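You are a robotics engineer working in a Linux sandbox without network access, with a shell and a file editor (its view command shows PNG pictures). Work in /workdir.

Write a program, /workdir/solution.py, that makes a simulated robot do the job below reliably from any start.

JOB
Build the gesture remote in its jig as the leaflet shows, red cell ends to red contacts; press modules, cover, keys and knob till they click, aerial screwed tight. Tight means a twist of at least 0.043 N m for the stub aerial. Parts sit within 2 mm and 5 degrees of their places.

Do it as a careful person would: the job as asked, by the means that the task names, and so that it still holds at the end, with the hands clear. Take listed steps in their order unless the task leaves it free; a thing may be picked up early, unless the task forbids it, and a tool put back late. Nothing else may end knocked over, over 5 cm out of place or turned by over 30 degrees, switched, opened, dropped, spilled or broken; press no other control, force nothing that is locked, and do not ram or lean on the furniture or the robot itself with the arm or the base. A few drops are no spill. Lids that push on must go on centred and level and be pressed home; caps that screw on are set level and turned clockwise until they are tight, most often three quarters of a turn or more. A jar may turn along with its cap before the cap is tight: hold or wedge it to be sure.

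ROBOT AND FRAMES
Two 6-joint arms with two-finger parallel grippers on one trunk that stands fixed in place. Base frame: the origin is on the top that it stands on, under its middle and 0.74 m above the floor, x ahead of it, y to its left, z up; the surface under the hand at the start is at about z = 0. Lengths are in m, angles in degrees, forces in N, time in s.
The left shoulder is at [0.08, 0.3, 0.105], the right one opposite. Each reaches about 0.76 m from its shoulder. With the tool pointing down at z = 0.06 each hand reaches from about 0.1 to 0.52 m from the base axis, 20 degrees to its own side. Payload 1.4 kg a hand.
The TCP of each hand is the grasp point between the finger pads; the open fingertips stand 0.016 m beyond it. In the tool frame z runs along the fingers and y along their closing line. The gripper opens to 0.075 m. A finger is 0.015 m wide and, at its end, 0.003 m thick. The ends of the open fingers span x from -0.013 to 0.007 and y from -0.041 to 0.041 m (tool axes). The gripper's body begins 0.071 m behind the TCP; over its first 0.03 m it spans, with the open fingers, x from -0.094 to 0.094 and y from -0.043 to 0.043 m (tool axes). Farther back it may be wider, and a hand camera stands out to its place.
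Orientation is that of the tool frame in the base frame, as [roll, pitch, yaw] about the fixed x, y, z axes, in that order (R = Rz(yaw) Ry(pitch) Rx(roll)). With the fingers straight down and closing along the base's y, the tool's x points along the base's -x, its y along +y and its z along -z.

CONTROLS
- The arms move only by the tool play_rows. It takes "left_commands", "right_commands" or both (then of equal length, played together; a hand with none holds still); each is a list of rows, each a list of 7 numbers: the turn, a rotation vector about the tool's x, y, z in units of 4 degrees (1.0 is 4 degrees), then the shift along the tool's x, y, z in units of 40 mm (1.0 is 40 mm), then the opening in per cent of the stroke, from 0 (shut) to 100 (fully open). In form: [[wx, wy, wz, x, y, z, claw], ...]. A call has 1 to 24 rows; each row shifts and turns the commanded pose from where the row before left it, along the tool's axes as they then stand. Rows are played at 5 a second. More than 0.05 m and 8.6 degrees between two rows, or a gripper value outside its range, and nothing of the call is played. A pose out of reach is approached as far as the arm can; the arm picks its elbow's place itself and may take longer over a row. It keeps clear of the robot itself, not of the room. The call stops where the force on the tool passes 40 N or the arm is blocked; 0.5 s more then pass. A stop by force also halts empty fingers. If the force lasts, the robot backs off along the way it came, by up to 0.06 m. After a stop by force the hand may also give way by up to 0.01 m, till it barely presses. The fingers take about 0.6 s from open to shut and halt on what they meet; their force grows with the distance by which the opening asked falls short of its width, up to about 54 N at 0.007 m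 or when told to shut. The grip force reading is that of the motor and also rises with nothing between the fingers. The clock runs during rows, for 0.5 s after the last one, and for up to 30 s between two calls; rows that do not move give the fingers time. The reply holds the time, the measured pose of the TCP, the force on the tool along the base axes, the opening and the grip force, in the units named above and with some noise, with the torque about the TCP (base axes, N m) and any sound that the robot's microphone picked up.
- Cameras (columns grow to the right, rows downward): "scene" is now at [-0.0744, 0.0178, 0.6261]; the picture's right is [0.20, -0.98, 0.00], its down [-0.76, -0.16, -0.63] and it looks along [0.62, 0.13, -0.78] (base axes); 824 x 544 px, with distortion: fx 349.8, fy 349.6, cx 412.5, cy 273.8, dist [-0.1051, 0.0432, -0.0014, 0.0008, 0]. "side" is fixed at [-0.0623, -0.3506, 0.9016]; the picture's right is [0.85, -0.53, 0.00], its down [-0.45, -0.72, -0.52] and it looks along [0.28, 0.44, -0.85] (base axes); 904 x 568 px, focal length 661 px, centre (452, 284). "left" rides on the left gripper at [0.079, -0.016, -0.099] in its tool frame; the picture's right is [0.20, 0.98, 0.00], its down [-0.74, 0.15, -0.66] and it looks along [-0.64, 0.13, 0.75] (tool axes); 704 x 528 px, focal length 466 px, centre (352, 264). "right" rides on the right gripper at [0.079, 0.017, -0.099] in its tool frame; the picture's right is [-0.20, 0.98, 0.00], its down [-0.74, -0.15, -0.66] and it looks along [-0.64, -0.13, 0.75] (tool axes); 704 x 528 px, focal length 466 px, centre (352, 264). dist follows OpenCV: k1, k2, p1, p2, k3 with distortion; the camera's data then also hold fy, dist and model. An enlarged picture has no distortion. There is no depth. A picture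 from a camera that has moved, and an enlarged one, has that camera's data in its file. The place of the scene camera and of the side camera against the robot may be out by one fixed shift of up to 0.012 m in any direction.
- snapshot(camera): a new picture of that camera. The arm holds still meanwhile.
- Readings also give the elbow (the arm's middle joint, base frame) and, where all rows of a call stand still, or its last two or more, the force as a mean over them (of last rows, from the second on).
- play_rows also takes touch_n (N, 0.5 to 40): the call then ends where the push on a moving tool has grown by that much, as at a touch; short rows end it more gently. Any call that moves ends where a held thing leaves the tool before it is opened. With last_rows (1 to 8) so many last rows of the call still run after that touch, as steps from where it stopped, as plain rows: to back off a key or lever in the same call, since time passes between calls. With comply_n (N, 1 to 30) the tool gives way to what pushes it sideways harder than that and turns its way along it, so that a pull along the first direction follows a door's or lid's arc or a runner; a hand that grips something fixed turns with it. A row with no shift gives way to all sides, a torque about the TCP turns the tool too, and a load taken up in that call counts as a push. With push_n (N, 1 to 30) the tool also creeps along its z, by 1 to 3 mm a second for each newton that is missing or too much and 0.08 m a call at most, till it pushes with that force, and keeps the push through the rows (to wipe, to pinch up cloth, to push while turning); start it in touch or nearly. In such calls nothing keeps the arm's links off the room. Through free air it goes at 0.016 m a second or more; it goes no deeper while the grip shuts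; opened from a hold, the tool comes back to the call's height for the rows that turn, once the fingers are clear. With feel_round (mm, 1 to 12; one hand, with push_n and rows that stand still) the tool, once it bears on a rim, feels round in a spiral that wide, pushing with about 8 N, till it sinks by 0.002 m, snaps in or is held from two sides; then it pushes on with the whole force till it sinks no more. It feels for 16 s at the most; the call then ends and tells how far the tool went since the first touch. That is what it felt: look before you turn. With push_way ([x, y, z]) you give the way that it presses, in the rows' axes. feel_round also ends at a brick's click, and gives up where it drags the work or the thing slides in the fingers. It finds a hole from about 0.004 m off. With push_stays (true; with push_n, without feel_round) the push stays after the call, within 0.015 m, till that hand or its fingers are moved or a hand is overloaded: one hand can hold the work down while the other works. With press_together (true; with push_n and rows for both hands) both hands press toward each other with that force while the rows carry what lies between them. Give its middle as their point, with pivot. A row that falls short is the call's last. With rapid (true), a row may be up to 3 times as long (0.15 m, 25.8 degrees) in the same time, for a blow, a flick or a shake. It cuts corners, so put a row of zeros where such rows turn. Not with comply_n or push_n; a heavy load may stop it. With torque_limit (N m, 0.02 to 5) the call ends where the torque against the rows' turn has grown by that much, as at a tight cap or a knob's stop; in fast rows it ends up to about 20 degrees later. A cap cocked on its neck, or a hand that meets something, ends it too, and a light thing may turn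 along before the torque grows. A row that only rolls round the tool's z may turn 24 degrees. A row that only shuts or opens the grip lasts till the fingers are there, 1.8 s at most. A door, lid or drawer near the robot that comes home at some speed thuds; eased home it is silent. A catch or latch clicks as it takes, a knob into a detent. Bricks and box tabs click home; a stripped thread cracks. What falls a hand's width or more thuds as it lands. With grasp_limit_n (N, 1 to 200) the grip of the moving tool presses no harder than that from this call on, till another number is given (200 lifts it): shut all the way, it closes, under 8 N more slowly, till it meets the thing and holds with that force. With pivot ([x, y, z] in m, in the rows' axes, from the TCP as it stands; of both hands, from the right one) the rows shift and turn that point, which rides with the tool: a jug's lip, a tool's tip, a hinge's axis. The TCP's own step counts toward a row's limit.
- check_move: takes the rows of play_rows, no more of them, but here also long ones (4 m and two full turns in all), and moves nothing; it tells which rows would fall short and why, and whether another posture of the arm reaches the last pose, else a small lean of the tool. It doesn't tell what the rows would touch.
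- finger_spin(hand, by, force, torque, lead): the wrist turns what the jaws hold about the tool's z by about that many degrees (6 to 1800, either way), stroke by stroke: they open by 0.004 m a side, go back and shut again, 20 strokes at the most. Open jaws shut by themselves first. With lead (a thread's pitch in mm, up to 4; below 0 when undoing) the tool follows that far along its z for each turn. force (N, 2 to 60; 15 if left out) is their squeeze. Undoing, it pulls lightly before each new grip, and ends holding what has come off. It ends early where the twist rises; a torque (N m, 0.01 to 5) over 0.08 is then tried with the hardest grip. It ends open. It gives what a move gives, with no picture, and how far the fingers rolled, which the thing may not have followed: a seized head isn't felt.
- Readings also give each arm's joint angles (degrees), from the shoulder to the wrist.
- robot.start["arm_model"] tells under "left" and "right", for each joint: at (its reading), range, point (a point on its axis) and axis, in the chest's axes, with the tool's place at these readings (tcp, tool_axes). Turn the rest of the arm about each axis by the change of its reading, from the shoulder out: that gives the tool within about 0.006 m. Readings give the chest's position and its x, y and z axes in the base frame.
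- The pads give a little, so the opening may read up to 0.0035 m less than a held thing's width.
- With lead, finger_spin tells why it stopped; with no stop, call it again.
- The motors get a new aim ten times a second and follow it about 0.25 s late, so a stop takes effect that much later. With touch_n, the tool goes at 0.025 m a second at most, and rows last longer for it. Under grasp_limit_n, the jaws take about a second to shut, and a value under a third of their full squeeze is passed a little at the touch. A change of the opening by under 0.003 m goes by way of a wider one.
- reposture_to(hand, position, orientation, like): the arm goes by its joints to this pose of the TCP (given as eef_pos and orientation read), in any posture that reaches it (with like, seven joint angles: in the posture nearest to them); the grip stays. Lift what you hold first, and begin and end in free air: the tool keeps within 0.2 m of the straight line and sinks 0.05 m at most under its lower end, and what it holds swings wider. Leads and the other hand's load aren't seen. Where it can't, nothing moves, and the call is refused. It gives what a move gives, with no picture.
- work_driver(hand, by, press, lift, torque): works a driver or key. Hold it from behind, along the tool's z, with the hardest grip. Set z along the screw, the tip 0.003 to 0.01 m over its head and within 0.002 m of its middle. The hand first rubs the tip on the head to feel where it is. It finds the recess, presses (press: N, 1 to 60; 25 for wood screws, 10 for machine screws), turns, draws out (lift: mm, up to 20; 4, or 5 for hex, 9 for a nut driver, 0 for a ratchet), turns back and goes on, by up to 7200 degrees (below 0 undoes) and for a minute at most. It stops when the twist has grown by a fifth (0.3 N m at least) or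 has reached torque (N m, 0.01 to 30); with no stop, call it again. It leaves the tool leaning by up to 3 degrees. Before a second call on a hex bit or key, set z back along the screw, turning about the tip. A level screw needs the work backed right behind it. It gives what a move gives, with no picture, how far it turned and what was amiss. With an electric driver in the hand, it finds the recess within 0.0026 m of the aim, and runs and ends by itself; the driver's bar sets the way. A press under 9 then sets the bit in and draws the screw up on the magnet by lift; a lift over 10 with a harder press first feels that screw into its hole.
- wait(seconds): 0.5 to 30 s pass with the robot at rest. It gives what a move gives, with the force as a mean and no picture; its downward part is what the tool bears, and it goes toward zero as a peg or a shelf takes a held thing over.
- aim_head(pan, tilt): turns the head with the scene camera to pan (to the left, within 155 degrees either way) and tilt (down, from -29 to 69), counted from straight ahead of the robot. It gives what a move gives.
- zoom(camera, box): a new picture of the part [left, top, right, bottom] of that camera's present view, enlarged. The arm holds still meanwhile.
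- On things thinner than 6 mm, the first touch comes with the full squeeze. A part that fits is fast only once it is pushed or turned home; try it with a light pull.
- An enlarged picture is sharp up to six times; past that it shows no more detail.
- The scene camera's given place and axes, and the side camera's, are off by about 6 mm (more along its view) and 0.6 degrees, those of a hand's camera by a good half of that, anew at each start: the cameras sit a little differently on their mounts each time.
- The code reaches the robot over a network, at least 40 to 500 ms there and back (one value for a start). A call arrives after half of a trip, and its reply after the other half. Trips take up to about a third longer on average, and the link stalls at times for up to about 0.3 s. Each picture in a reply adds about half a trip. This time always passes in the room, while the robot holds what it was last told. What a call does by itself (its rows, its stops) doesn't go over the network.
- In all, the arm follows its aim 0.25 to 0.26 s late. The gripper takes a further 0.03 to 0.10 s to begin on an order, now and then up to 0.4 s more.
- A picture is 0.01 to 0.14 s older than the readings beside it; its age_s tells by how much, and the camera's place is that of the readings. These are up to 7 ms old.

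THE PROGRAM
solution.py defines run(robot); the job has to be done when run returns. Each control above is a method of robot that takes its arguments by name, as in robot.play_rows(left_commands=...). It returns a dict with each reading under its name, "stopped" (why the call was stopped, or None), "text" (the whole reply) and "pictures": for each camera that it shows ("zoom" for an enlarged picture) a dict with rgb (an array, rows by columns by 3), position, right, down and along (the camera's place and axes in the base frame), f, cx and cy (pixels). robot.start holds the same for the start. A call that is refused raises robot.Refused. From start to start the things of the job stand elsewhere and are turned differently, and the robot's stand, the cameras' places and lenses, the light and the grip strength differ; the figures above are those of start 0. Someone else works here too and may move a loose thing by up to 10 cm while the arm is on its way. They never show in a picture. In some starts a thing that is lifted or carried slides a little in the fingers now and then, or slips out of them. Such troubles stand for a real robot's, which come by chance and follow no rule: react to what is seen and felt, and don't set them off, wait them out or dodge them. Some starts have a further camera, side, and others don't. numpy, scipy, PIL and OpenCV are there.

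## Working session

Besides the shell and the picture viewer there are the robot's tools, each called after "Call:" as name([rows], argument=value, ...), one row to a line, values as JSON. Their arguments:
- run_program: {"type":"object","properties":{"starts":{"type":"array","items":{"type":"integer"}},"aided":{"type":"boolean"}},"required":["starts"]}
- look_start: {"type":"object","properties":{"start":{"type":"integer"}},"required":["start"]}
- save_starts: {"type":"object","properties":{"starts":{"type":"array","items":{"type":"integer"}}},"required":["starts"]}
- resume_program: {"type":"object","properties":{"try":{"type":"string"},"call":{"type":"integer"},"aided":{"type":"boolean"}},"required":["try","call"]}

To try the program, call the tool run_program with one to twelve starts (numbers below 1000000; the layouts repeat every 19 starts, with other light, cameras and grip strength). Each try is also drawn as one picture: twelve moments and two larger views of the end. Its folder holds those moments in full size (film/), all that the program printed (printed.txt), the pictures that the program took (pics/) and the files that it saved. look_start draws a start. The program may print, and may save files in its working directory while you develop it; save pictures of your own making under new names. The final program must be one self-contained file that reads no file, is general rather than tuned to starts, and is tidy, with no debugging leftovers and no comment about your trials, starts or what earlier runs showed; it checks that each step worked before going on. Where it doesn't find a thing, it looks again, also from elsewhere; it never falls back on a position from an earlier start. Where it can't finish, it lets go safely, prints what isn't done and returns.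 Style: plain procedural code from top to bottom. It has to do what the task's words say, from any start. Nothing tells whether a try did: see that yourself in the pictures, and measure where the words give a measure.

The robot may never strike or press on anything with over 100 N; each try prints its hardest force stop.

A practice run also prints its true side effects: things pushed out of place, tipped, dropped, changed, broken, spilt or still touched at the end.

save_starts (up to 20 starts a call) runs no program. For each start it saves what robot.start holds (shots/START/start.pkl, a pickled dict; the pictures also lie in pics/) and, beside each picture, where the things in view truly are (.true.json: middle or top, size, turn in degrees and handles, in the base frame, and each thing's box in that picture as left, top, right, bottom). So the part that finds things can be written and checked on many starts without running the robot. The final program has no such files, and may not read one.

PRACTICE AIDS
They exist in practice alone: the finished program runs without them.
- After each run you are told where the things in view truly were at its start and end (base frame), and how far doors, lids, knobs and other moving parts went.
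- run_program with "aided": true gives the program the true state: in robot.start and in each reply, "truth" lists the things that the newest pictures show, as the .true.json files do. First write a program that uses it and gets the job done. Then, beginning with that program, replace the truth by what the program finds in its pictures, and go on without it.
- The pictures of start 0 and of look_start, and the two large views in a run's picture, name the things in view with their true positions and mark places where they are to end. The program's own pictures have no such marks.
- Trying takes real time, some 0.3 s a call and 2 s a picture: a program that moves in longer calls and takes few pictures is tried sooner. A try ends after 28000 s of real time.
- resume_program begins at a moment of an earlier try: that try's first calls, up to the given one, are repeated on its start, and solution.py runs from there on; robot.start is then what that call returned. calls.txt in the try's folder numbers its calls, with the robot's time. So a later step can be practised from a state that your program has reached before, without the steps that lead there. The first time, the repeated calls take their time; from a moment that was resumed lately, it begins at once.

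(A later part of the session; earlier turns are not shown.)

View /tmp/a.png

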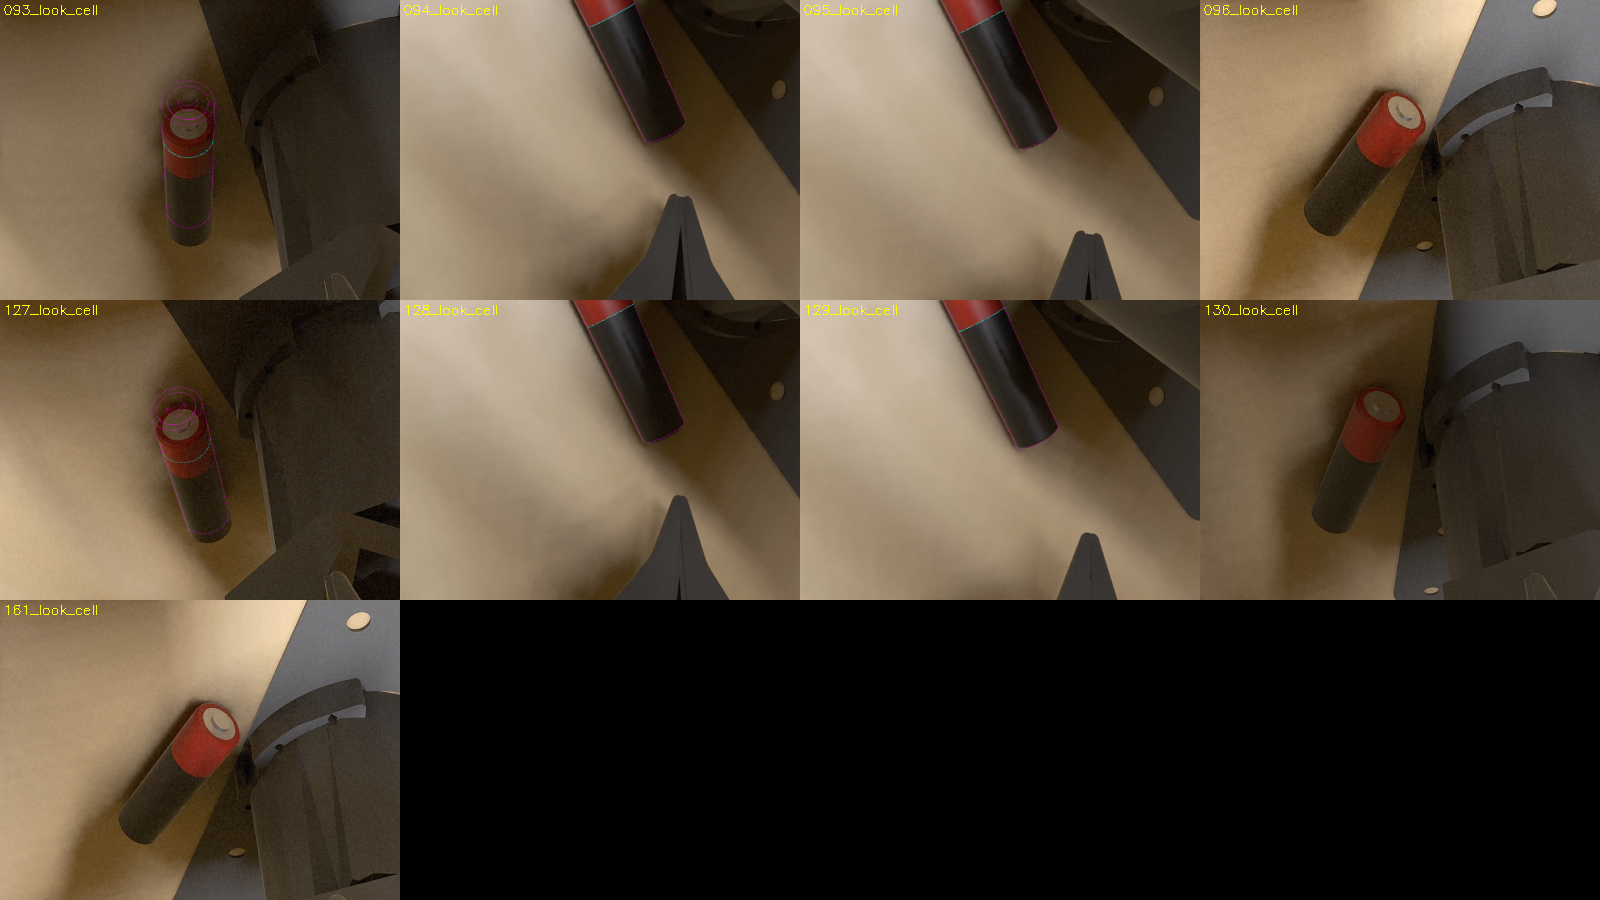

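```bash
cd /workdir && ls && wc -l src/* && cat src/70_skills*
```

```text
build.py
dev
lg
old
pics
runs
shots
solution.py
src
start0
    13 src/00_head.py
   168 src/10_geometry.py
    83 src/15_things.py
    94 src/17_parts.py
   119 src/20_arm.py
    50 src/25_colours.py
   216 src/30_edges.py
   178 src/40_room.py
   191 src/45_motion.py
   207 src/50_views.py
   335 src/55_find.py
   235 src/60_plan.py
   178 src/70_skills.py
   281 src/75_fit.py
   114 src/90_run.py
  2462 total
# ---------------------------------------------------------------- taking, carrying and setting down

GRIP_FORCE = 40


def look_at(job, arm, part):
    """Measure a loose part from the hand; that it lies on mat or table also tells the hand's height. False if it is not there."""
    shape = part['shape']
    before = part['T']  #DEV
    middle, big = carry(part['T'], shape['middle']), shape['radius'] > 0.05
    view = take_view(job, arm['side']) if big else take_view(job, arm['side'], middle, 0.06 + shape['radius'])
    set_exposure(job, view)
    locate_hand(job, arm, view, [2.0, 2.0, 0.2], 0.1)
    if big:
        found = max((refine(job, view, part, part['T'], tilt, (0, -3, 3)) for tilt in (1.5, 5)), key=lambda one: one['share'])
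        found = found if found['share'] > 0.25 and found['fill'] > 0.3 else None
    else:
        found = search(job, view, part, project(view, middle), 0.022) or by_outline(job, view, part)
    log_view(job, 'look ' + part['name'], view, [(shape, found['T'])] if found else [], name=part['name'], before=before)  #DEV
    log(job, 'look', part['name'], found and (found['share'], found['fill']), found and (carry(found['T'], shape['middle']) - middle) / MM, found and angle_between(found['T'][:3, 2], UP), found and lowest(part, found['T']) / MM)  #DEV
    part['T'] = found['T'] if found else None
    if found:
        shift = way_to_ground(view, part, part['T'])
        part['T'], arm['fix'] = shifted(part['T'], shift), shifted(arm['fix'], 0.7 * shift)
    return found is not None


def widest_gap(job, part, T, width, gaps):
    """The first of the gaps, in mm beside a part, that leaves the fingers clear of other things; else the last."""
    charts = surroundings(job, T[:3, 3], part)
    return MM * next((gap for gap in gaps if crowding(charts, T[None], np.array([width]), gap * MM)[0] < 1), gaps[-1])


def let_go(job, arm, gap, rise=0.03):
    set_opening(arm, arm['held width'] + 2 * gap)
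    arm['held'] = None
    play(job, arm, [], 2)
    lift(job, arm, rise)


def look_again(job, part, swivel):
    """Measure a part that seems beyond any grip from near by."""
    middle = carry(part['T'], part['shape']['middle'])
    arm = min(job['arms'], key=lambda arm: abs(np.linalg.norm(middle - arm['foot']) - 0.35))
    take_turn(job, arm)
    set_opening(arm, 0.05)
    travel(job, arm, viewpoint(job, arm, middle, swivel))
    if not look_at(job, arm, part):
        raise RuntimeError('the %s is not where it was' % part['name'])


def shove(job, part, plan):
    """Slide a part aside with a fingertip, and see where it comes to lie."""
    arm, planned, middle = plan['arm'], part['T'], part['shape']['middle']
    log(job, 'plan', part['name'], arm['side'], plan['cost'], 'shove', plan['move'] / MM, plan['opening'], plan['first'][:3, 3] / MM)  #DEV
    part['aimed at'] = [plan['first']]
    take_turn(job, arm)
    set_opening(arm, plan['opening'])
    travel(job, arm, above(arm, plan['first'], 0.03))
    if not look_at(job, arm, part):
        part['T'] = planned
    off = (carry(part['T'], middle) - carry(planned, middle)) * [1, 1, 0]
    if np.linalg.norm(off) < 8 * MM and sink(job, arm, shifted(plan['first'], off), (22, 14, 7, 0), 0.8):
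        glide(job, arm, shifted(plan['first'], off + 1.1 * plan['move']), stride=0.005, touch_n=15)
        log(job, 'shoved', miss(arm, plan['first']))  #DEV
        part['T'] = shifted(part['T'], 0.8 * MM * miss(arm, shifted(plan['first'], off)) * [1, 1, 0])
    lift(job, arm, 0.035)
    look_at(job, arm, part)


def hover(job, part):
    """Plan a grip unlike those tried before, and bring the hand over the part till what it sees no longer changes the plan."""
    looked = None
    part['shunned'] += part.pop('aimed at', [])
    for count in range(6):
        plan = plan_part(job, part, 10 if count > 2 else 1)
        if plan is None and count == 0:
            log(job, 'plan', part['name'], 'none', carry(part['T'], part['shape']['middle']) / MM, angle_between(part['T'][:3, 2], UP))  #DEV
            look_again(job, part, 50 * (part['tries'] % 3 - 1))
            plan = plan_part(job, part)
        if (plan is None or plan['cost'] > CORNERED) and part['tries'] % 4 and (way_out := plan_shove(job, part)):
            shove(job, part, way_out)
            raise RuntimeError('the %s was cornered' % part['name'])
        if plan is None:
            add_rough_grips(part)
            plan = plan_part(job, part)
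        if plan is None:
            raise RuntimeError('no way to grip the %s' % part['name'])
        arm, target = plan['arm'], plan['from'] @ part['grips'][plan['grip']]
        rise = max(0.03, carry(part['T'], part['shape']['corners'])[:, 2].max() + 0.015 - (target[2, 3] - FINGERTIP))
        mm, degrees = apart(hand_pose(arm), above(arm, target, rise))
        log(job, 'plan', part['name'], arm['side'], plan['cost'], plan['home'], 'tilt', angle_between(target[:3, 2], -UP), mm, degrees, 'rough' * int(part['costs'][plan['grip']] >= ROUGH), '' if plan['home'] else ('to', carry(plan['to'], part['shape']['middle']) / MM, angle_between(plan['to'][:3, 2], UP)))  #DEV
        part['aimed at'] = [target]
        if looked is arm and mm < 20 and degrees < 25:
            return plan, target, rise
        take_turn(job, arm)
        set_opening(arm, part['widths'][plan['grip']] + 0.012)
        travel(job, arm, above(arm, target, rise))
        if not look_at(job, arm, part):
            raise RuntimeError('the %s is not where it was' % part['name'])
        looked = arm
    raise RuntimeError('found no steady way to grip the %s' % part['name'])


def pick_up(job, part):
    """Take a part, and give the plan for it."""
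    plan, target, rise = hover(job, part)
    arm, width = plan['arm'], part['widths'][plan['grip']]
    gap = widest_gap(job, part, target, width, (5, 3.5, 2.5))
    set_opening(arm, width + 2 * gap)
    settle(job, arm, above(arm, target, rise), 2.0, 1)
    if sink(job, arm, target, (rise / MM - 8, 14, 9, 4, 0), 0.8) and 1.5 < miss(arm, target)[2] < 2.6:
        sink(job, arm, target, [0], 0.8)
    if np.linalg.norm(miss(arm, target)) > 3.5:
        lift(job, arm, 0.03)
        raise RuntimeError('the fingers did not get round the %s' % part['name'])
    arm['claw'], arm['held width'] = 0.0, width
    play(job, arm, [], 3, grasp_limit_n=GRIP_FORCE)
    log(job, 'grip', width / MM, arm['opening'] / MM, miss(arm, target), 'gap', gap / MM)  #DEV
    if part['costs'][plan['grip']] >= ROUGH:
        arm['held width'] = np.clip(arm['opening'], part['widths'].min(), width)
    if not -4 * MM < arm['opening'] - arm['held width'] < 2.5 * MM:
        arm['held width'] = max(width, arm['opening'])
        let_go(job, arm, gap)
        raise RuntimeError('the fingers missed the %s' % part['name'])
    off = carry(inverse(hand_pose(arm)), target[:3, 3]) * [1, 0, 1]
    arm['held'], arm['in hand'], arm['taken at'] = part, pose(off) @ inverse(part['grips'][plan['grip']]), hand_pose(arm)
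    arm['taken level'], part['T'], part['fast'] = lowest(part, part['T']), None, False
    lift(job, arm, 0.03)
    return plan


def look_in_hand(job, arm, mm=2.0):
    """Measure how the held part lies in the fingers; where it may have slid, search more widely.

    The distance of a small part shows only roughly in its size, so what the grip told of it still counts.
    """
    part = arm['held']
    shape, big = part['shape'], part['shape']['radius'] > 0.05
    middle = carry(hand_pose(arm) @ arm['in hand'], shape['middle'])
    view = take_view(job, arm['side'], None if big else middle, 0.028 + 1.6 * shape['radius'])
    hand, others, size, fits = hand_pose(arm), bench_things(job), view['f'] / 0.14 * MM, []
    pads, axes = carry(hand, 0.012 * UP), np.kron(np.eye(2), hand[:3, :3])
    for slide, pitch in [(mm, 0)] + [(4.0, pitch) for pitch in (0, -12, 12, -25, 25, -40, 40)]:
        if not fits or fits[0][1] < 0.45:
            guess = nudged(hand @ arm['in hand'], np.r_[0, 0, 0, hand[:3, 1] * np.radians(pitch / (1 + 2 * big))], pads)
            weights = weights_from(axes @ spread([slide, 0.8, slide], [1.5, 2 * slide, 1.5]) @ axes.T, pads - guess[:3, 3])
            T = coarse_align(view, shape, guess, others, int(2.5 * slide * size))
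            fits.append(fit_edges([view], shape, T, others, guess, weights, [max(2, int(r * size)) for r in (1.8, 1.0, 0.5, 0.4)]))
    T, share, _ = max(fits, key=lambda fit: fit[1] * edge_length(view, shape, fit[0], others) * (1 if fit is fits[0] else 0.85))
    log(job, 'in hand', part['name'], share, difference(inverse(hand) @ T, arm['in hand']) * DEV_UNITS, 'w', arm['opening'] / MM, np.array([100 * fit[1] for fit in fits[:8 * (len(fits) > 1)]]))  #DEV
    log_view(job, 'hand ' + part['name'], view, [(shape, T)] + view['in front'])  #DEV
    if share > 0.22:
        moved, sight = carry(T, shape['middle']) - carry(hand @ arm['in hand'], shape['middle']), unit(middle - view['T'][:3, 3])
        doubt = 0.5 * (not big and np.linalg.norm(np.cross(moved, sight)) < 2.5 * MM)
        arm['in hand'] = inverse(hand) @ shifted(T, -doubt * (moved @ sight) * sight)


def set_down(job, arm, T, level):
    """Set the held part down with the tool at about T, on a surface at that level."""
    part = arm['held']
    travel(job, arm, above(arm, T, 0.03))
    look_in_hand(job, arm)
    T = shifted(T, UP * (level - lowest(part, T @ arm['in hand'])))
    if sink(job, arm, T, (20, 13, 6), 1.0):
        glide(job, arm, T, touch_n=6)
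    part['T'] = hand_pose(arm) @ arm['in hand']
    let_go(job, arm, widest_gap(job, part, hand_pose(arm), arm['held width'], (6, 4, 2.5)))
    look_at(job, arm, part)


def put_back(job):
    """Set whatever a hand still holds down where it was taken from."""
    for arm in job['arms']:
        if arm['held'] is not None:
            set_down(job, arm, arm['taken at'], arm['taken level'])
```

```bash
cd /workdir && cat src/60_plan*
```

```text
# ---------------------------------------------------------------- choosing grips

PICK_GAP, RELEASE_GAP, CELL_DROP = 2.5 * MM, 2.0 * MM, 5 * MM
CELL_DIP, CORNERED, ROUGH, STROKE = 8, 11, 12, 80


def goal_of(job, part):
    return job['bench'] @ part['place']


def release_pose(job, part):
    """Where a part is let go: in its place; but a cell a little higher and flat end down, as its cradle has no room for fingers."""
    return goal_of(job, part) @ (pose(CELL_DROP * UP, turn(ASIDE, -CELL_DIP)) if part['kind'] == 'cell' else np.eye(4))


def in_remote(job, part):
    """Whether a loose part lies in or on the remote."""
    return part['T'] is not None and np.all(np.abs(carry(inverse(job['bench']) @ part['T'], part['shape']['middle'])[:2]) < [0.09, 0.058])


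def levelled(part, T):
    """The same pose of a round part, turned about its axis so that its y lies level."""
    if len(part['turns']) < 12:
        return T
    axis = unit(rotation_vector(part['turns'][1, :3, :3]))
    trials = T @ pose(R=turn(axis, np.arange(360.0)))
    return trials[trials[:, 2, 2 if part['kind'] == 'cell' else 0].argmax()] if abs(T[2, :3] @ axis) < 0.9 else T


def screwing_strain(arm, T, stud):
    """The strain of a clockwise stroke about the stud that begins at the tool poses T."""
    swings = pose(stud) @ pose(R=turn(UP, -np.linspace(-6, STROKE, 4))) @ pose(-stud)
    return strain(arm, swings[:, None] @ T, 0.012).max(0)


def shunning(part, T):
    """The cost of tool poses that are like those tried in vain on this part."""
    return sum(2.5 * np.exp(-(mm / 10) ** 2 - (degrees / 25) ** 2) for mm, degrees in (apart(T, tried) for tried in part['shunned']))


def grip_costs(job, part, T, fitting, inertia=1):
    """For each arm and each grip: the least cost of taking it with the part at T, and the pose of the part that it goes with.

    The greater the inertia, the more it counts that a hand is already there.
    """
    charts = surroundings(job, carry(T, part['shape']['middle']), part)
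    alike = T @ part['turns']
    tools = alike[:, None] @ part['grips']
    usable = ((angle_between(tools[..., :3, 2], -UP) < (32 if fitting else 52)) & (np.abs(tools[..., 2, 1]) < 0.55)
              & (part['fitting'] | (not fitting)))
    costs = np.full((2,) + usable.shape, np.inf)
    screwing = fitting and part['kind'] == 'aerial'
    costs[:, usable] = [(screwing_strain(arm, tools[usable], T[:3, 3]) if screwing else strain(arm, tools[usable]))
                        + 6 * tools[usable][:, 2, 1] ** 2 for arm in job['arms']]
    usable = np.isfinite(costs).any(0)
    costs[:, usable] += crowding(charts, tools[usable], np.broadcast_to(part['widths'], usable.shape)[usable],
                                 RELEASE_GAP if fitting else PICK_GAP)
    if not fitting:
        for arm, cost in zip(job['arms'], costs):
            mm, degrees = apart(tools[usable], hand_pose(arm))
            cost[usable] += inertia * (np.minimum(degrees / 60, 0.5) + 0.3 * (mm > 120))
        costs[:, usable] += shunning(part, tools[usable])
    return costs.min(1), alike[costs.argmin(1)]


def fittings(job, part):
    if 'fittings' not in part:
        part['fittings'] = grip_costs(job, part, release_pose(job, part), True)
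    return part['fittings']


def free_spots(job, part, arms):
    """Places on the mat or the table with room to put a part down, handy for the arms; and the headings that fit there."""
    shape, centre = part['shape'], np.array([0.3, 0.0])
    chart = widened(height_map(fixed_things(job) + loose_things(job, part), centre, 0.55, 0.004), 0.008)
    spots = np.stack(np.meshgrid(np.arange(0.12, 0.5, 0.015), np.arange(-0.4, 0.41, 0.015), [0.0]), -1).reshape(-1, 3)
    inside = within_mat(job, spots) / MM
    spots[:, 2] = np.where(inside > 0, MAT_TOP, 0.0)
    reach = sum(((np.linalg.norm(spots - arm['foot'], axis=1) - 0.3) / 0.08) ** 2 for arm in arms) + 1.0 * (inside < 0)
    spots, reach = spots[np.abs(inside) > 28], reach[np.abs(inside) > 28]
    found = []
    for margin in (0.03, 0.018, 0.008):
        if shape['radius'] < 0.05:
            half = np.array([1, 1]) * (shape['radius'] + margin)
        else:
            half = shape['high'][:2] + margin / 3
        footprint = np.stack(np.meshgrid(*[np.linspace(-h, h, int(h / 0.006) + 2) for h in half], [0.0]), -1).reshape(-1, 3)
        footprint = footprint[np.linalg.norm(footprint, axis=1) <= (half[0] if shape['radius'] < 0.05 else 1)]
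        footprints = carry(turns_about(UP, 24 if shape['radius'] >= 0.05 else 1), footprint)
        for index in np.argsort(reach)[:500]:
            if all(np.linalg.norm(spots[index] - other[0]) > 0.035 for other in found):
                fits = (heights_at(chart, footprints + spots[index]) < spots[index, 2] + 0.5 * MM).all(1)
                if fits.any():
                    found.append((spots[index], np.resize(fits, 24), (0.03 - margin) * 60))
                    if len(found) % 3 == 0:
                        break
    return found


def tipping(part, up):
    """For the upward directions in a part's frame: how far it would topple, and how far from upright it would then lie."""
    rests = carry(part['turns'], part['rests'])
    if len(part['turns']) > 12:
        axis = unit(rotation_vector(part['turns'][1, :3, :3]))
        off = np.abs(angle_between(up, axis)[..., None] - angle_between(part['rests'], axis))
    else:
        off = angle_between(up[..., None, None, :], rests).min(-2)
    return off.min(-1), angle_between(part['rests'], UP)[off.argmin(-1)]


def put_downs(part, picks):
    """The best ways to set a part down level with the fingers, as near upright as can be: cost, grip, pitch, height, tilt."""
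    grip, pitch = [a.ravel() for a in np.meshgrid(np.flatnonzero(np.isfinite(picks)), np.arange(-50, 51, 5.0))]
    tools = tool_pose(np.zeros(3), 0, pitch)
    parts = tools @ inverse(part['grips'][grip])
    topple, tilt = tipping(part, parts[:, 2, :3])
    keep = topple <= {'key': 26, 'knob': 31, 'module': 22, 'cell': 26}.get(part['kind'], 2)
    if part['kind'] == 'module':
        on_long_side = (np.abs(parts[:, 2, 0]) < 0.3) & (-0.38 < parts[:, 2, 2]) & (parts[:, 2, 2] < 0.71)
        keep &= on_long_side | (tilt < 1) | (tilt > 179) | (part['costs'][grip] >= ROUGH)
    grip, pitch, tools, parts, topple, tilt = [a[keep] for a in (grip, pitch, tools, parts, topple, tilt)]
    resting = -carry(parts, part['shape']['corners'])[..., 2].min(1)
    height = np.maximum(resting, 1.5 * MM - carry(tools, HAND[:, :3])[..., 2].min(1))
    cost = (picks[grip] + part['costs'][grip] + (topple / 14) ** 2 + (height - resting) / MM + (pitch / 35) ** 2
            + np.where(tilt > 1, 6 + tilt / 12, 0))
    cost[height - resting > (3.5 if part['kind'] != 'aerial' else 0.5) * MM] = np.inf
    chosen, kinds = [], set()
    for i in np.argsort(cost):
        kind = (pitch[i] // 10, tilt[i], tuple(np.round(part['grips'][grip[i], :3, 1])))
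        if np.isfinite(cost[i]) and kind not in kinds and len(chosen) < 10:
            kinds.add(kind)
            chosen.append((cost[i] - (pitch[i] / 35) ** 2, grip[i], pitch[i], height[i], tilt[i]))
    return chosen


def onward_cost(job, part, T, places):
    """The cost of fitting a part from each of the upright poses, leaving aside what lies near it."""
    best = np.full(len(T), np.inf)
    for arm, costs in zip(job['arms'], places + part['costs']):
        grips = [g for g in np.argsort(costs)[:12] if np.isfinite(costs[g])]
        if grips:
            tools = (T[:, None] @ part['turns'][::max(1, len(part['turns']) // 4)])[:, :, None] @ part['grips'][grips]
            best = np.minimum(best, (strain(arm, tools) + costs[grips]).min((1, 2)))
    return best


def add_rough_grips(part):
    """Last resorts for a part that lies awkwardly: pinch it from above any way round, and let it turn in the fingers."""
    corners, grips = carry(part['T'], part['shape']['corners']) / MM, []
    narrowest = np.ptp(corners @ turn(UP, np.arange(180.0)), axis=1)[:, 1].argmin()
    for off in range(-75, 91, 15):
        R = turn(UP, narrowest + off)
        low, high = (corners @ R).min(0), (corners @ R).max(0)
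        length, width, _ = high - low
        if width < 62:
            slides = np.outer([0, -0.17, 0.17] + [-0.35, 0.35] * (off == 0), length * R[:, 0])
            grips += grips_across(R @ (low + high) / 2, R[:, 1], width, (1, 3), slides, range(-30, 31, 15), ROUGH + width / 3, False)
    for key, column in zip(('grips', 'widths', 'costs', 'fitting'), zip(*grips)):
        part[key] = np.concatenate([part[key], inverse(part['T']) @ column if key == 'grips' else column])
    del part['fittings']


def plan_part(job, part, inertia=1):
    """Choose arm and grip to take a part with, and where it goes then: home, or down again for a better grip; or None.

    A part that went amiss in the open remote is rather laid aside, so that what lies under it can be checked.
    """
    (places, goals), (picks, poses) = fittings(job, part), grip_costs(job, part, levelled(part, part['T']), False, inertia)
    costs = picks + 1.5 * places + part['costs'] + 12 * (in_remote(job, part) and len(lying_free(job)) > 0)
    a, g = np.unravel_index(costs.argmin(), costs.shape)
    best = {'cost': costs[a, g], 'arm': job['arms'][a], 'grip': g, 'from': poses[a, g], 'to': goals[a, g], 'home': True}
    fitter = job['arms'][places.min(1).argmin()]
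    for a, arm in enumerate(job['arms']):
        if best['cost'] < picks[a].min() + 1.5 * places.min() + 3:
            continue
        ways = put_downs(part, picks[a])
        for spot, fits, squeeze in free_spots(job, part, [arm, fitter]) if ways else []:
            charts = surroundings(job, spot, part)
            for cost, g, pitch, height, tilt in ways:
                tools = tool_pose(spot + height * UP, np.arange(0, 360, 15.0), pitch)
                tools[:, :2, 3] += spot[:2] - carry(tools @ inverse(part['grips'][g]), part['shape']['middle'][None])[:, 0, :2]
                laid = tools @ inverse(part['grips'][g])
                costs = cost + 3 + squeeze + strain(arm, tools) + crowding(charts, tools, np.full(24, part['widths'][g]), PICK_GAP)
                costs[~fits[np.round(heading(laid[:, :3, 0]) / 15).astype(int) % 24]] = np.inf
                if costs.min() > best['cost']:
                    continue
                if tilt < 1:
                    righted = pose(laid[:, :3, 3], np.array([turn_between(T[:3, 2], UP) @ T[:3, :3] for T in laid]))
                    costs += onward_cost(job, part, righted, 1.5 * places)
                else:
                    costs += 1.5 * places.min() + 3 * (tools[:, :3, 0] @ unit(spot - arm['foot'])) ** 2
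                if costs.min() < best['cost']:
                    best = {'cost': costs.min(), 'arm': arm, 'grip': g, 'from': poses[a, g], 'to': laid[costs.argmin()],
                            'home': False}
    return best if np.isfinite(best['cost']) else None


def easiest_grip(job, part, T):
    return (grip_costs(job, part, T, False, 0)[0] + part['costs']).min()


def plan_shove(job, part):
    """Choose how a fingertip slides a cornered part to where it is easier to grip; or None."""
    T, shape, level = levelled(part, part['T']), part['shape'], lowest(part, part['T'])
    most = min(easiest_grip(job, part, T), 28)
    if most < CORNERED or part['kind'] == 'aerial' or in_remote(job, part):
        return None
    middle, corners = carry(T, shape['middle']), carry(T, shape['corners'])
    before, after = surroundings(job, middle, None), surroundings(job, middle, part)
    near = widened(height_map([(shape, T)], middle, 0.22, MM), 8 * MM)
    facing, pitch, lean, finger = [a.ravel() for a in np.meshgrid(np.arange(0, 360, 15.0), (-30, -20, -10, 10), (-20, 0, 20), (-1, 0, 1))]
    hands = tool_pose(np.zeros(3), facing, pitch, lean) @ pose(np.outer(finger, -0.0385 * ASIDE) - [1.5 * MM, 0, FINGERTIP])
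    openings, moves, best = 0.075 * np.abs(finger), [], None
    for move in np.concatenate([turn(UP, np.arange(0, 360, 20.0)) @ AHEAD * length for length in (0.04, 0.07, 0.1)]):
        passed = corners + np.linspace(0.2, 1, 6)[:, None, None] * move
        if (np.all(heights_at(after[3][0], passed) < passed[..., 2] + 3 * MM) and on_table(job, middle + 2 * move)
                and within_mat(job, middle + move) * np.sign(level - MAT_TOP / 2) > 0.025):
            moves.append((easiest_grip(job, part, shifted(T, move)) + 4, move))
    for cost, move in sorted(moves, key=lambda pair: pair[0]):
        across = np.cross(UP, unit(move))
        for off in (0, -0.25, 0.25, -0.45, 0.45) if cost < most else []:
            line = middle + off * np.ptp(corners @ across) * across - np.arange(0, 0.13, MM)[:, None] * unit(move)
            firsts = shifted(hands, np.r_[line[np.flatnonzero(heights_at(near, line))[-1], :2], level + 6 * MM])
            room = crowding(before, firsts, openings, 0.0) + shunning(part, firsts)
            which = np.flatnonzero(room < 9)
            way = np.stack([shifted(firsts[which], share * move) for share in (0, 0.35, 0.7, 1.1)])
            room = np.max([room[which]] + [crowding(after, tools, openings[which], 0.0) for tools in way[1:]], 0)
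            for arm in job['arms'] if len(which) else []:
                costs = cost + 3 * abs(off) + room + np.maximum(strain(arm, way).max(0), strain(arm, shifted(way[0], 0.03 * UP), 0))
                if costs.min() < most:
                    most, i = costs.min(), costs.argmin()
                    best = {'arm': arm, 'opening': openings[which[i]], 'first': way[0, i], 'move': move}
                    best['cost'] = most  #DEV
                    if 'verbose' in job: print(most.round(1), cost.round(1), off, np.round(move / MM), room[i], facing[which[i]], pitch[which[i]], lean[which[i]], finger[which[i]], np.round(body_gap(arm, joints_to_reach(arm, np.r_[way[:, i], [shifted(way[0, i], 0.03 * UP)]])) / MM), np.round(line[np.flatnonzero(heights_at(near, line))[-1], :2] / MM))  #DEV
    return best
```

```bash
cd /workdir && cat src/75_fit* src/90_run*
```

```text
# ---------------------------------------------------------------- fitting parts, and checking them

AIM_OFFSETS = np.array([(0, 0, 0), (0, 0, 0), (0.9, 0, 0), (-0.9, 0, 0), (0, 0.9, 0), (0, -0.9, 0)]) * MM
CAUGHT_ABOVE = {'cell': 5.0, 'board': 3.0, 'cover': 8.0, 'module': 3.4, 'key': 2.6, 'knob': 3.4, 'aerial': 5.5}
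SEATED_WITHIN = {'cell': 3.0, 'board': 2.2, 'cover': 5.0, 'module': 4.0, 'key': 4.0, 'knob': 4.0, 'aerial': 8.0}
COVER_PRESSES = [(7, -18), (-38, -8), (37, -18)]
CELL_LEAD = 1.5 * MM
SCREW_GRIP, SCREW_PITCH, TIGHT_TWIST = 25, MM, 0.085


def fine_turns(part):
    """The turns that leave a part the same; those of a round one in half degrees."""
    turns = part['turns']
    return turns if len(turns) < 12 else pose(R=rotation(np.arange(720)[:, None] * rotation_vector(turns[1, :3, :3]) / 30))


def tool_for(arm, goal, like):
    """The tool pose that puts the held part at the goal, turned so that the tool stands most as in like."""
    tools = goal @ fine_turns(arm['held']) @ inverse(arm['in hand'])
    return tools[apart(tools, like)[1].argmin()]


def look_at_remote(job, arm):
    view = take_view(job, arm['side'])
    set_exposure(job, view)
    locate_hand(job, arm, view)
    locate_remote(job, arm, view)
    log_view(job, 'aim', view, [(job['remote shape'], job['bench'])])  #DEV
    return view


def aim_part(job, arm, like, mm):
    """The tool's pose to come down on with the held part, by the hand's own view of both the part and the remote."""
    part = arm['held']
    look_at_remote(job, arm)
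    look_in_hand(job, arm, mm)
    T = tool_for(arm, shifted(release_pose(job, part), CELL_LEAD * (part['kind'] == 'cell') * goal_of(job, part)[:3, 0]), like)
    mm, degrees = apart(T, like)
    log(job, 'aimed', mm, degrees)  #DEV
    crowded = (mm > 6 or degrees > 10) and np.isinf(
        crowding(surroundings(job, T[:3, 3], part), shifted(T, 2 * MM * UP)[None], np.array([arm['held width']]), MM)[0])
    if crowded or joint_room(joints_to_reach(arm, T)) < 0:
        raise RuntimeError('the %s lies awkwardly in the fingers' % part['name'])
    return T


def push(job, arm, force, **options):
    down = hand_pose(arm)[:3, :3].T @ -UP
    play(job, arm, [], 8, push_n=force, push_way=[float(x) for x in down], **options)


def draw_cell_in(job, arm, T):
    """Dip the cell's flat end in with room to spare, then draw it up to its contact, so that the nub clears the other."""
    redward = goal_of(job, arm['held'])[:3, 0]
    if not sink(job, arm, T, (10.5, 8, 6)):
        return False
    log(job, 'dipped', miss(arm, T), 'F', arm['borne'])  #DEV
    glide(job, arm, shifted(T, (6.5 * UP - 6.5 * redward) * MM), stride=0.003)
    log(job, 'drawn', miss(arm, T))  #DEV
    glide(job, arm, shifted(T, (UP - 5.5 * redward) * MM), stride=0.003)
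    return True


def lower_on(job, arm, T, entry, square):
    """Bring the held part exactly over its pins or stem, and straight down on them."""
    if not sink(job, arm, T, entry + np.array([4, 2.7, 1.6]), square):
        return False
    for rise in (0.9, 0.2):
        if np.linalg.norm(miss(arm, T)[:2]) > 0.5:
            sink(job, arm, T, [entry + rise], square)
    log(job, 'over', arm['held']['name'], miss(arm, T))  #DEV
    glide(job, arm, shifted(hand_pose(arm), -(miss(arm, T)[2] + 0.5) * MM * UP), 3, 0.003)
    return True


def enter(job, arm, like):
    """Lower the held part into its place and push it home; where it catches on the rim, draw back and aim anew."""
    part = arm['held']
    kind, entry = part['kind'], (part['entry'] - CELL_DROP * (part['kind'] == 'cell')) / MM
    square, clear = 0.2 if part['shape']['radius'] > 0.05 else 0.5, 38 if kind == 'cover' else entry + 12
    travel(job, arm, above(arm, like, (clear + 5) * MM))
    checkpoint(job, 'over ' + part['name'], like)  #DEV
    for offset in AIM_OFFSETS:
        T = aim_part(job, arm, like, 2.0)
        settle(job, arm, above(arm, T, (clear + 3) * MM), 1.5, 2)
        free = sink(job, arm, T, (clear, clear - 3, 24, 17, entry + 6), square)
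        if free:
            T = aim_part(job, arm, like, 0.8)
            if np.linalg.norm(miss(arm, T)[:2]) > 4:
                lift(job, arm, (clear - entry) * MM)
                continue
            T = shifted(T, turn(UP, heading(T[:3, 0])) @ offset)
            free = draw_cell_in(job, arm, T) if kind == 'cell' else lower_on(job, arm, T, entry, square)
        if not free and miss(arm, T)[2] > entry + 6:
            lift(job, arm, 0.03)
            raise RuntimeError('something is in the way of the %s' % part['name'])
        log(job, 'lowered', part['name'], miss(arm, T))  #DEV
        log_truth(job, part, arm)  #DEV
        if miss(arm, T)[2] > CAUGHT_ABOVE[kind] and kind in ('board', 'aerial'):
            push(job, arm, 8, feel_round=3)
            log(job, 'felt', part['name'], miss(arm, T), part['fast'])  #DEV
        caught_by = miss(arm, T)[2] - CAUGHT_ABOVE[kind]
        for force in (7, 11) if kind in CLICKING and caught_by < 1.2 else []:
            if not part['fast']:
                push(job, arm, force)
                log(job, 'pushed', force, miss(arm, T), part['fast'])  #DEV
        if part['fast'] or caught_by < 0:
            return
        lift(job, arm, (clear + 3 - miss(arm, T)[2]) * MM)
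    raise RuntimeError('the %s did not go in' % part['name'])


def fit_at_place(job, view, part):
    """Measure a part that should sit in its place. Gives how far it is off in the picture, in mm at its worst corner."""
    shape, goal = part['shape'], goal_of(job, part)
    others, size, fits = bench_things(job) + loose_things(job, part), view['f'] / 0.15 * MM, []
    for rise, dip in [(0, 0), (0.5, 0), (1, 0)] + [(0.3, 8), (0.47, 13), (0.47, -13)] * (part['kind'] == 'cell'):
        guess = nudged(goal, np.r_[rise * part['entry'] * UP, -np.radians(dip) * goal[:3, 1]])
        T = coarse_align(view, shape, guess, others, int(3 * size)) if rise else guess
        weights = weights_from(spread([1.5, 1.5, 0.5 + rise], [3 + 5 * rise, 3 + 5 * rise, 3]), guess[:3, :3] @ shape['middle'])
        T, share, _ = fit_edges([view], shape, T, others, guess, weights, [max(2, int(r * size)) for r in (1.8, 1.0, 0.5, 0.4)])
        fits.append((share * (0.92 if rise else 1) + 0.5 * agreement(job, view, part, T)[1], share, T))
    _, share, T = max(fits, key=lambda fit: fit[0])
    part['T'], alike = T, T @ fine_turns(part)
    moved = carry(alike[apart(alike, goal)[1].argmin()], shape['corners']) - carry(goal, shape['corners'])
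    off = np.linalg.norm(np.cross(moved, unit(goal[:3, 3] - view['T'][:3, 3])), axis=1).max() / MM
    log(job, 'placed', part['name'], np.array([100 * fit[0] for fit in fits]), share, difference(T, goal) * DEV_UNITS, 'off', off)  #DEV
    return off if share > 0.25 else np.inf


def look_at_place(job, arm, part):
    shape, part['T'] = part['shape'], goal_of(job, part)
    view = look_at_remote(job, arm)
    if shape['radius'] < 0.05:
        view = take_view(job, arm['side'], carry(part['T'], shape['middle']), 0.03 + 1.6 * shape['radius'])
    off = fit_at_place(job, view, part)
    log_view(job, 'placed ' + part['name'], view, [(shape, part['T'])])  #DEV
    log_truth(job, part)  #DEV
    return off


def point_at(job, arm, part, spot):
    """Shut the fingers and bring them over a spot, given in mm in the frame of a part's place. Gives the tool's pose at it."""
    R = hand_pose(arm)[:3, :3]
    T = pose(carry(goal_of(job, part), np.array(spot) * MM) - R @ [1.5 * MM, 0, FINGERTIP], R)
    arm['claw'] = 0.0
    play(job, arm, [], 3)
    settle(job, arm, above(arm, T, 0.022), 1.5, 2)
    return T


def draw_back(job, arm):
    set_opening(arm, 0.004)
    lift(job, arm, 0.02)
    set_opening(arm, 0.04)
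    lift(job, arm, 0.012)


def press(job, arm, part, spot):
    """Press on a part's top with the shut fingertips, till it clicks."""
    T = point_at(job, arm, part, [*spot, COVER_HEIGHT if part['kind'] == 'cover' else part['shape']['high'][2] / MM])
    sink(job, arm, T, (17, 13, 9, 5), 1.0)
    glide(job, arm, shifted(hand_pose(arm), -miss(arm, T)[2] * MM * UP), 1, 0.003)
    for force in (10, 18, 26):
        if not part['fast']:
            push(job, arm, force)
            log(job, 'pressed', force, miss(arm, T), part['fast'])  #DEV
    draw_back(job, arm)


def tip_in(job, arm, part):
    """Nudge the raised end of a cell off its contact, so that it drops into the cradle."""
    end = np.sign(part['T'][2, 0])
    T = point_at(job, arm, part, (40 * end, 0, 11))
    if sink(job, arm, T, (16, 10, 5, 1.5, 0), 1.0):
        glide(job, arm, shifted(T, -14 * MM * end * goal_of(job, part)[:3, 0]), stride=0.003)
    log(job, 'tipped', miss(arm, T))  #DEV
    draw_back(job, arm)
    settle(job, arm, shifted(hand_pose(arm), -25 * MM * end * goal_of(job, part)[:3, 0]), 3, 1)


def swivel(job, arm, T, first, last):
    """Turn the hand clockwise about the stud, from and to so many degrees past the pose T. Gives the twist at the end."""
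    stud = carry(job['bench'], np.r_[STUD, 0] * MM)
    angles = np.linspace(first, last, int(abs(last - first) / 7) + 2)[1:]
    poses = [nudged(T, -np.r_[SCREW_PITCH * angle / 360 * UP, np.radians(angle) * UP], stud) for angle in angles]
    play(job, arm, rows_through(arm, [command_for(arm, P) for P in poses]), 2)
    return arm['twist']


def gap_under(job, arm, part):
    """How far the aerial's foot stands above its seat, in mm."""
    look_at_remote(job, arm)
    goal = goal_of(job, part)
    view = take_view(job, arm['side'], carry(goal, 0.012 * UP), 0.025)
    reaches = [max(2, int(reach * view['f'] / 0.15 * MM)) for reach in (2.5, 1.0, 0.5, 0.4)]
    T, share, _ = fit_edges([view], part['shape'], shifted(goal, 1.5 * MM * UP), bench_things(job), goal,
                            spread([0.5, 0.5, 3], 1), reaches)
    log(job, 'gap under', share, difference(T, goal) * DEV_UNITS)  #DEV
    log_view(job, 'foot', view, [(part['shape'], T)])  #DEV
    return difference(T, goal)[2] / MM


def screw_on(job, arm, part):
    """Turn the aerial stroke by stroke till it is down and tight, and let go of it.

    The grip is so light that it slips before the thread can strip. The twist counts beyond what the open hand reads.
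    """
    part['T'], arm['held'], start, twists, idle = goal_of(job, part), None, hand_pose(arm), [0.0], []
    checkpoint(job, 'set aerial')  #DEV
    for _ in range(1600 // STROKE):
        arm['claw'] = 0.0
        play(job, arm, [], 3, grasp_limit_n=SCREW_GRIP)
        gripped, T = arm['opening'] > 0.6 * arm['held width'], hand_pose(arm)
        twists.append(np.mean([swivel(job, arm, T, first, first + STROKE / 3) for first in np.arange(3) * STROKE / 3]))
        set_opening(arm, arm['held width'] + 0.012)
        play(job, arm, [], 2)
        swivel(job, arm, start, STROKE, -6)
        idle.append(swivel(job, arm, start, -6, 0))
        settle(job, arm, start, 0.8, 2)
        log(job, 'spin', np.degrees(joints_for(arm, arm['read'])), 'twist', twists[-1], 'idle', idle[-1], np.median(idle), gripped, miss(arm, start))  #DEV
        part['fast'] = min(twists[-2:]) - np.median(idle) > TIGHT_TWIST and gap_under(job, arm, part) < 1.5
        if part['fast'] or not gripped:
            break
    let_go(job, arm, 0.02, 0.075)


def check_part(job, arm, part):
    """Look whether a part sits in its place, pressing or nudging it home if it is nearly there; mark it as done if it does."""
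    kind, off = part['kind'], look_at_place(job, arm, part)
    for spot in COVER_PRESSES if kind == 'cover' else [(0, 0)] if kind in CLICKING else []:
        if not part['fast'] and off < part['entry'] / MM + 3:
            press(job, arm, part, spot)
            off = look_at_place(job, arm, part)
    for _ in range(2 * (kind == 'cell')):
        if SEATED_WITHIN[kind] < off < 14 and abs(part['T'][2, 0]) > 0.08:
            tip_in(job, arm, part)
            off = look_at_place(job, arm, part)
    part['done'] = off < SEATED_WITHIN[kind] and (part['fast'] or kind in ('cell', 'board'))
    log(job, 'DONE' if part['done'] else 'NOT YET', part['name'], 'fast', part['fast'], 'off', off)  #DEV
    update_bench(job)
    return off


def fit_part(job, arm, like):
    """Set the held part in its place, make it fast, let go and check it."""
    part = arm['held']
    kind = part['kind']
    enter(job, arm, like)
    if kind != 'cell' and not part['fast']:
        push(job, arm, 16 if kind in CLICKING else 4)
        log(job, 'pushed', 16 if kind in CLICKING else 4, miss(arm, tool_for(arm, goal_of(job, part), like)), part['fast'])  #DEV
    if kind == 'aerial':
        screw_on(job, arm, part)
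    else:
        part['T'], gap = goal_of(job, part), widest_gap(job, part, hand_pose(arm), arm['held width'], (5, 4, 3, 2.5, 2))
        log(job, 'release gap', gap / MM)  #DEV
        let_go(job, arm, gap)
    check_part(job, arm, part)


def look_over(job, part):
    """Give a part that lies about in its place another look and another press or turn. False if it must come out again."""
    mm, degrees = apart(part['T'] @ fine_turns(part), goal_of(job, part))
    if not np.any((mm < part['entry'] / MM + 2) & (degrees < 15)):
        return False
    costs, goals = fittings(job, part)
    a, g = np.unravel_index((costs + part['costs']).argmin(), costs.shape)
    arm, tool = job['arms'][a], goals[a, g] @ part['grips'][g]
    take_turn(job, arm)
    set_opening(arm, part['widths'][g] + 0.014)
    travel(job, arm, above(arm, tool, 0.07 if part['kind'] == 'aerial' else 0.04))
    if check_part(job, arm, part) < SEATED_WITHIN['aerial'] and part['kind'] == 'aerial':
        arm['held width'] = part['widths'][g]
        sink(job, arm, tool, (55, 40, 25, 12, 5, 2), 0.8)
        screw_on(job, arm, part)
        check_part(job, arm, part)
        return True
    return part['done']


# ---------------------------------------------------------------- the job

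MOST_TRIES, MOST_STEPS = 12, 100


def make_job(robot):
    start, parts = robot.start, make_parts()
    job = {'robot': robot, 'arms': [make_arm(start, side) for side in ('left', 'right')], 'parts': parts, 'at work': parts[0],
           'stirred': False,
           'eyes': {name: {'picture': picture, 'gain': None, 'fix': np.eye(4)} for name, picture in start['pictures'].items()}}
    update_bench(job)
    return job


def get_ready(job):
    """Find the jig, swing the arms aside, find the parts and calibrate the arms."""
    for pan in (None, 0, 25, -25):
        if pan is not None:
            aim_head(job, pan)
        if find_bench(job):
            break
    else:
        raise RuntimeError('the jig was not found')
    mark_out(job)
    for arm in job['arms']:
        q = joints_for(arm, arm['read'])
        raised = lifted(arm, q[None], 0.2, np.array([0.02]))[0]
        way = np.vstack([np.linspace(q, raised, 6), np.linspace(raised, joints_for(arm, rest_pose(arm, arm['rest'])), 24)])
        play(job, arm, rows_through(arm, thinned(forward(arm, way))))
        arm['parked'] = arm['rest']
    aim_head(job, heading(job['bench'][:3, 3]) / 2)
    find_bench(job)
    survey(job, job['parts'])
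    for arm in job['arms']:
        calibrate_arm(job, arm)
    checkpoint(job, 'calibrated')  #DEV


def handle(job, part):
    """Take a part once: to its place, or to where it can be gripped better."""
    put_back(job)
    job['at work'] = part
    if part['T'] is None:
        seek(job, part)
    if look_over(job, part):
        return
    job['stirred'] |= bool(in_remote(job, part))
    plan = pick_up(job, part)
    tool = plan['to'] @ part['grips'][plan['grip']]
    if plan['home']:
        stirred, job['stirred'] = job['stirred'], True
        fit_part(job, plan['arm'], tool)
        job['stirred'] = stirred or not part['done']
    else:
        set_down(job, plan['arm'], tool, lowest(part, plan['to']))


def next_part(job):
    """The part to work on, in the leaflet's order, or None. After a mishap in the remote, what lies free in it is checked again."""
    left = [part for part in job['parts'] if not part['done']]
    if job['stirred'] and not any(in_remote(job, part) or part is arm['held'] for part in left for arm in job['arms']):
        job['stirred'] = False
        for part in lying_free(job):
            part['done'], part['T'] = False, goal_of(job, part)
        update_bench(job)
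        return next_part(job)
    return min((part for part in left if part['kind'] == left[0]['kind']), default=None,
               key=lambda part: (part['tries'] // 3, not in_remote(job, part)))


def build(job):
    """Work through the leaflet's steps; one that cannot be finished ends the work."""
    for _ in range(MOST_STEPS):
        part = next_part(job)
        if part is None:
            return
        if part['tries'] >= MOST_TRIES:
            raise RuntimeError('gave up on the %s' % part['name'])
        part['tries'] += 1
        try:
            handle(job, part)
        except (RuntimeError, ValueError, job['robot'].Refused) as trouble:
            print('Trying again: %s.' % trouble)
            log_trouble(job, trouble)  #DEV
        part['tries'] *= not part['done']
        checkpoint(job, 'after ' + part['name'])  #DEV


def clear_away(job):
    """Leave both hands empty and clear of the work."""
    for _ in range(3):
        try:
            put_back(job)
            for arm in job['arms']:
                if 'rest' in arm:
                    park(job, arm)
            return
        except (RuntimeError, ValueError, job['robot'].Refused) as trouble:
            print('While clearing away: %s.' % trouble)


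def run(robot):
    robot = Counting(robot)  #DEV
    job = make_job(robot)
    try:
        get_ready(job)
        build(job)
    except (RuntimeError, ValueError, robot.Refused) as trouble:
        print('Stopped: %s.' % trouble)
        log_trouble(job, trouble)  #DEV
    clear_away(job)
    left = [part['name'] for part in job['parts'] if not part['done']]
    print('Not fitted: %s.' % ', '.join(left) if left else 'The remote is built.')
    log_end(job)  #DEV
```

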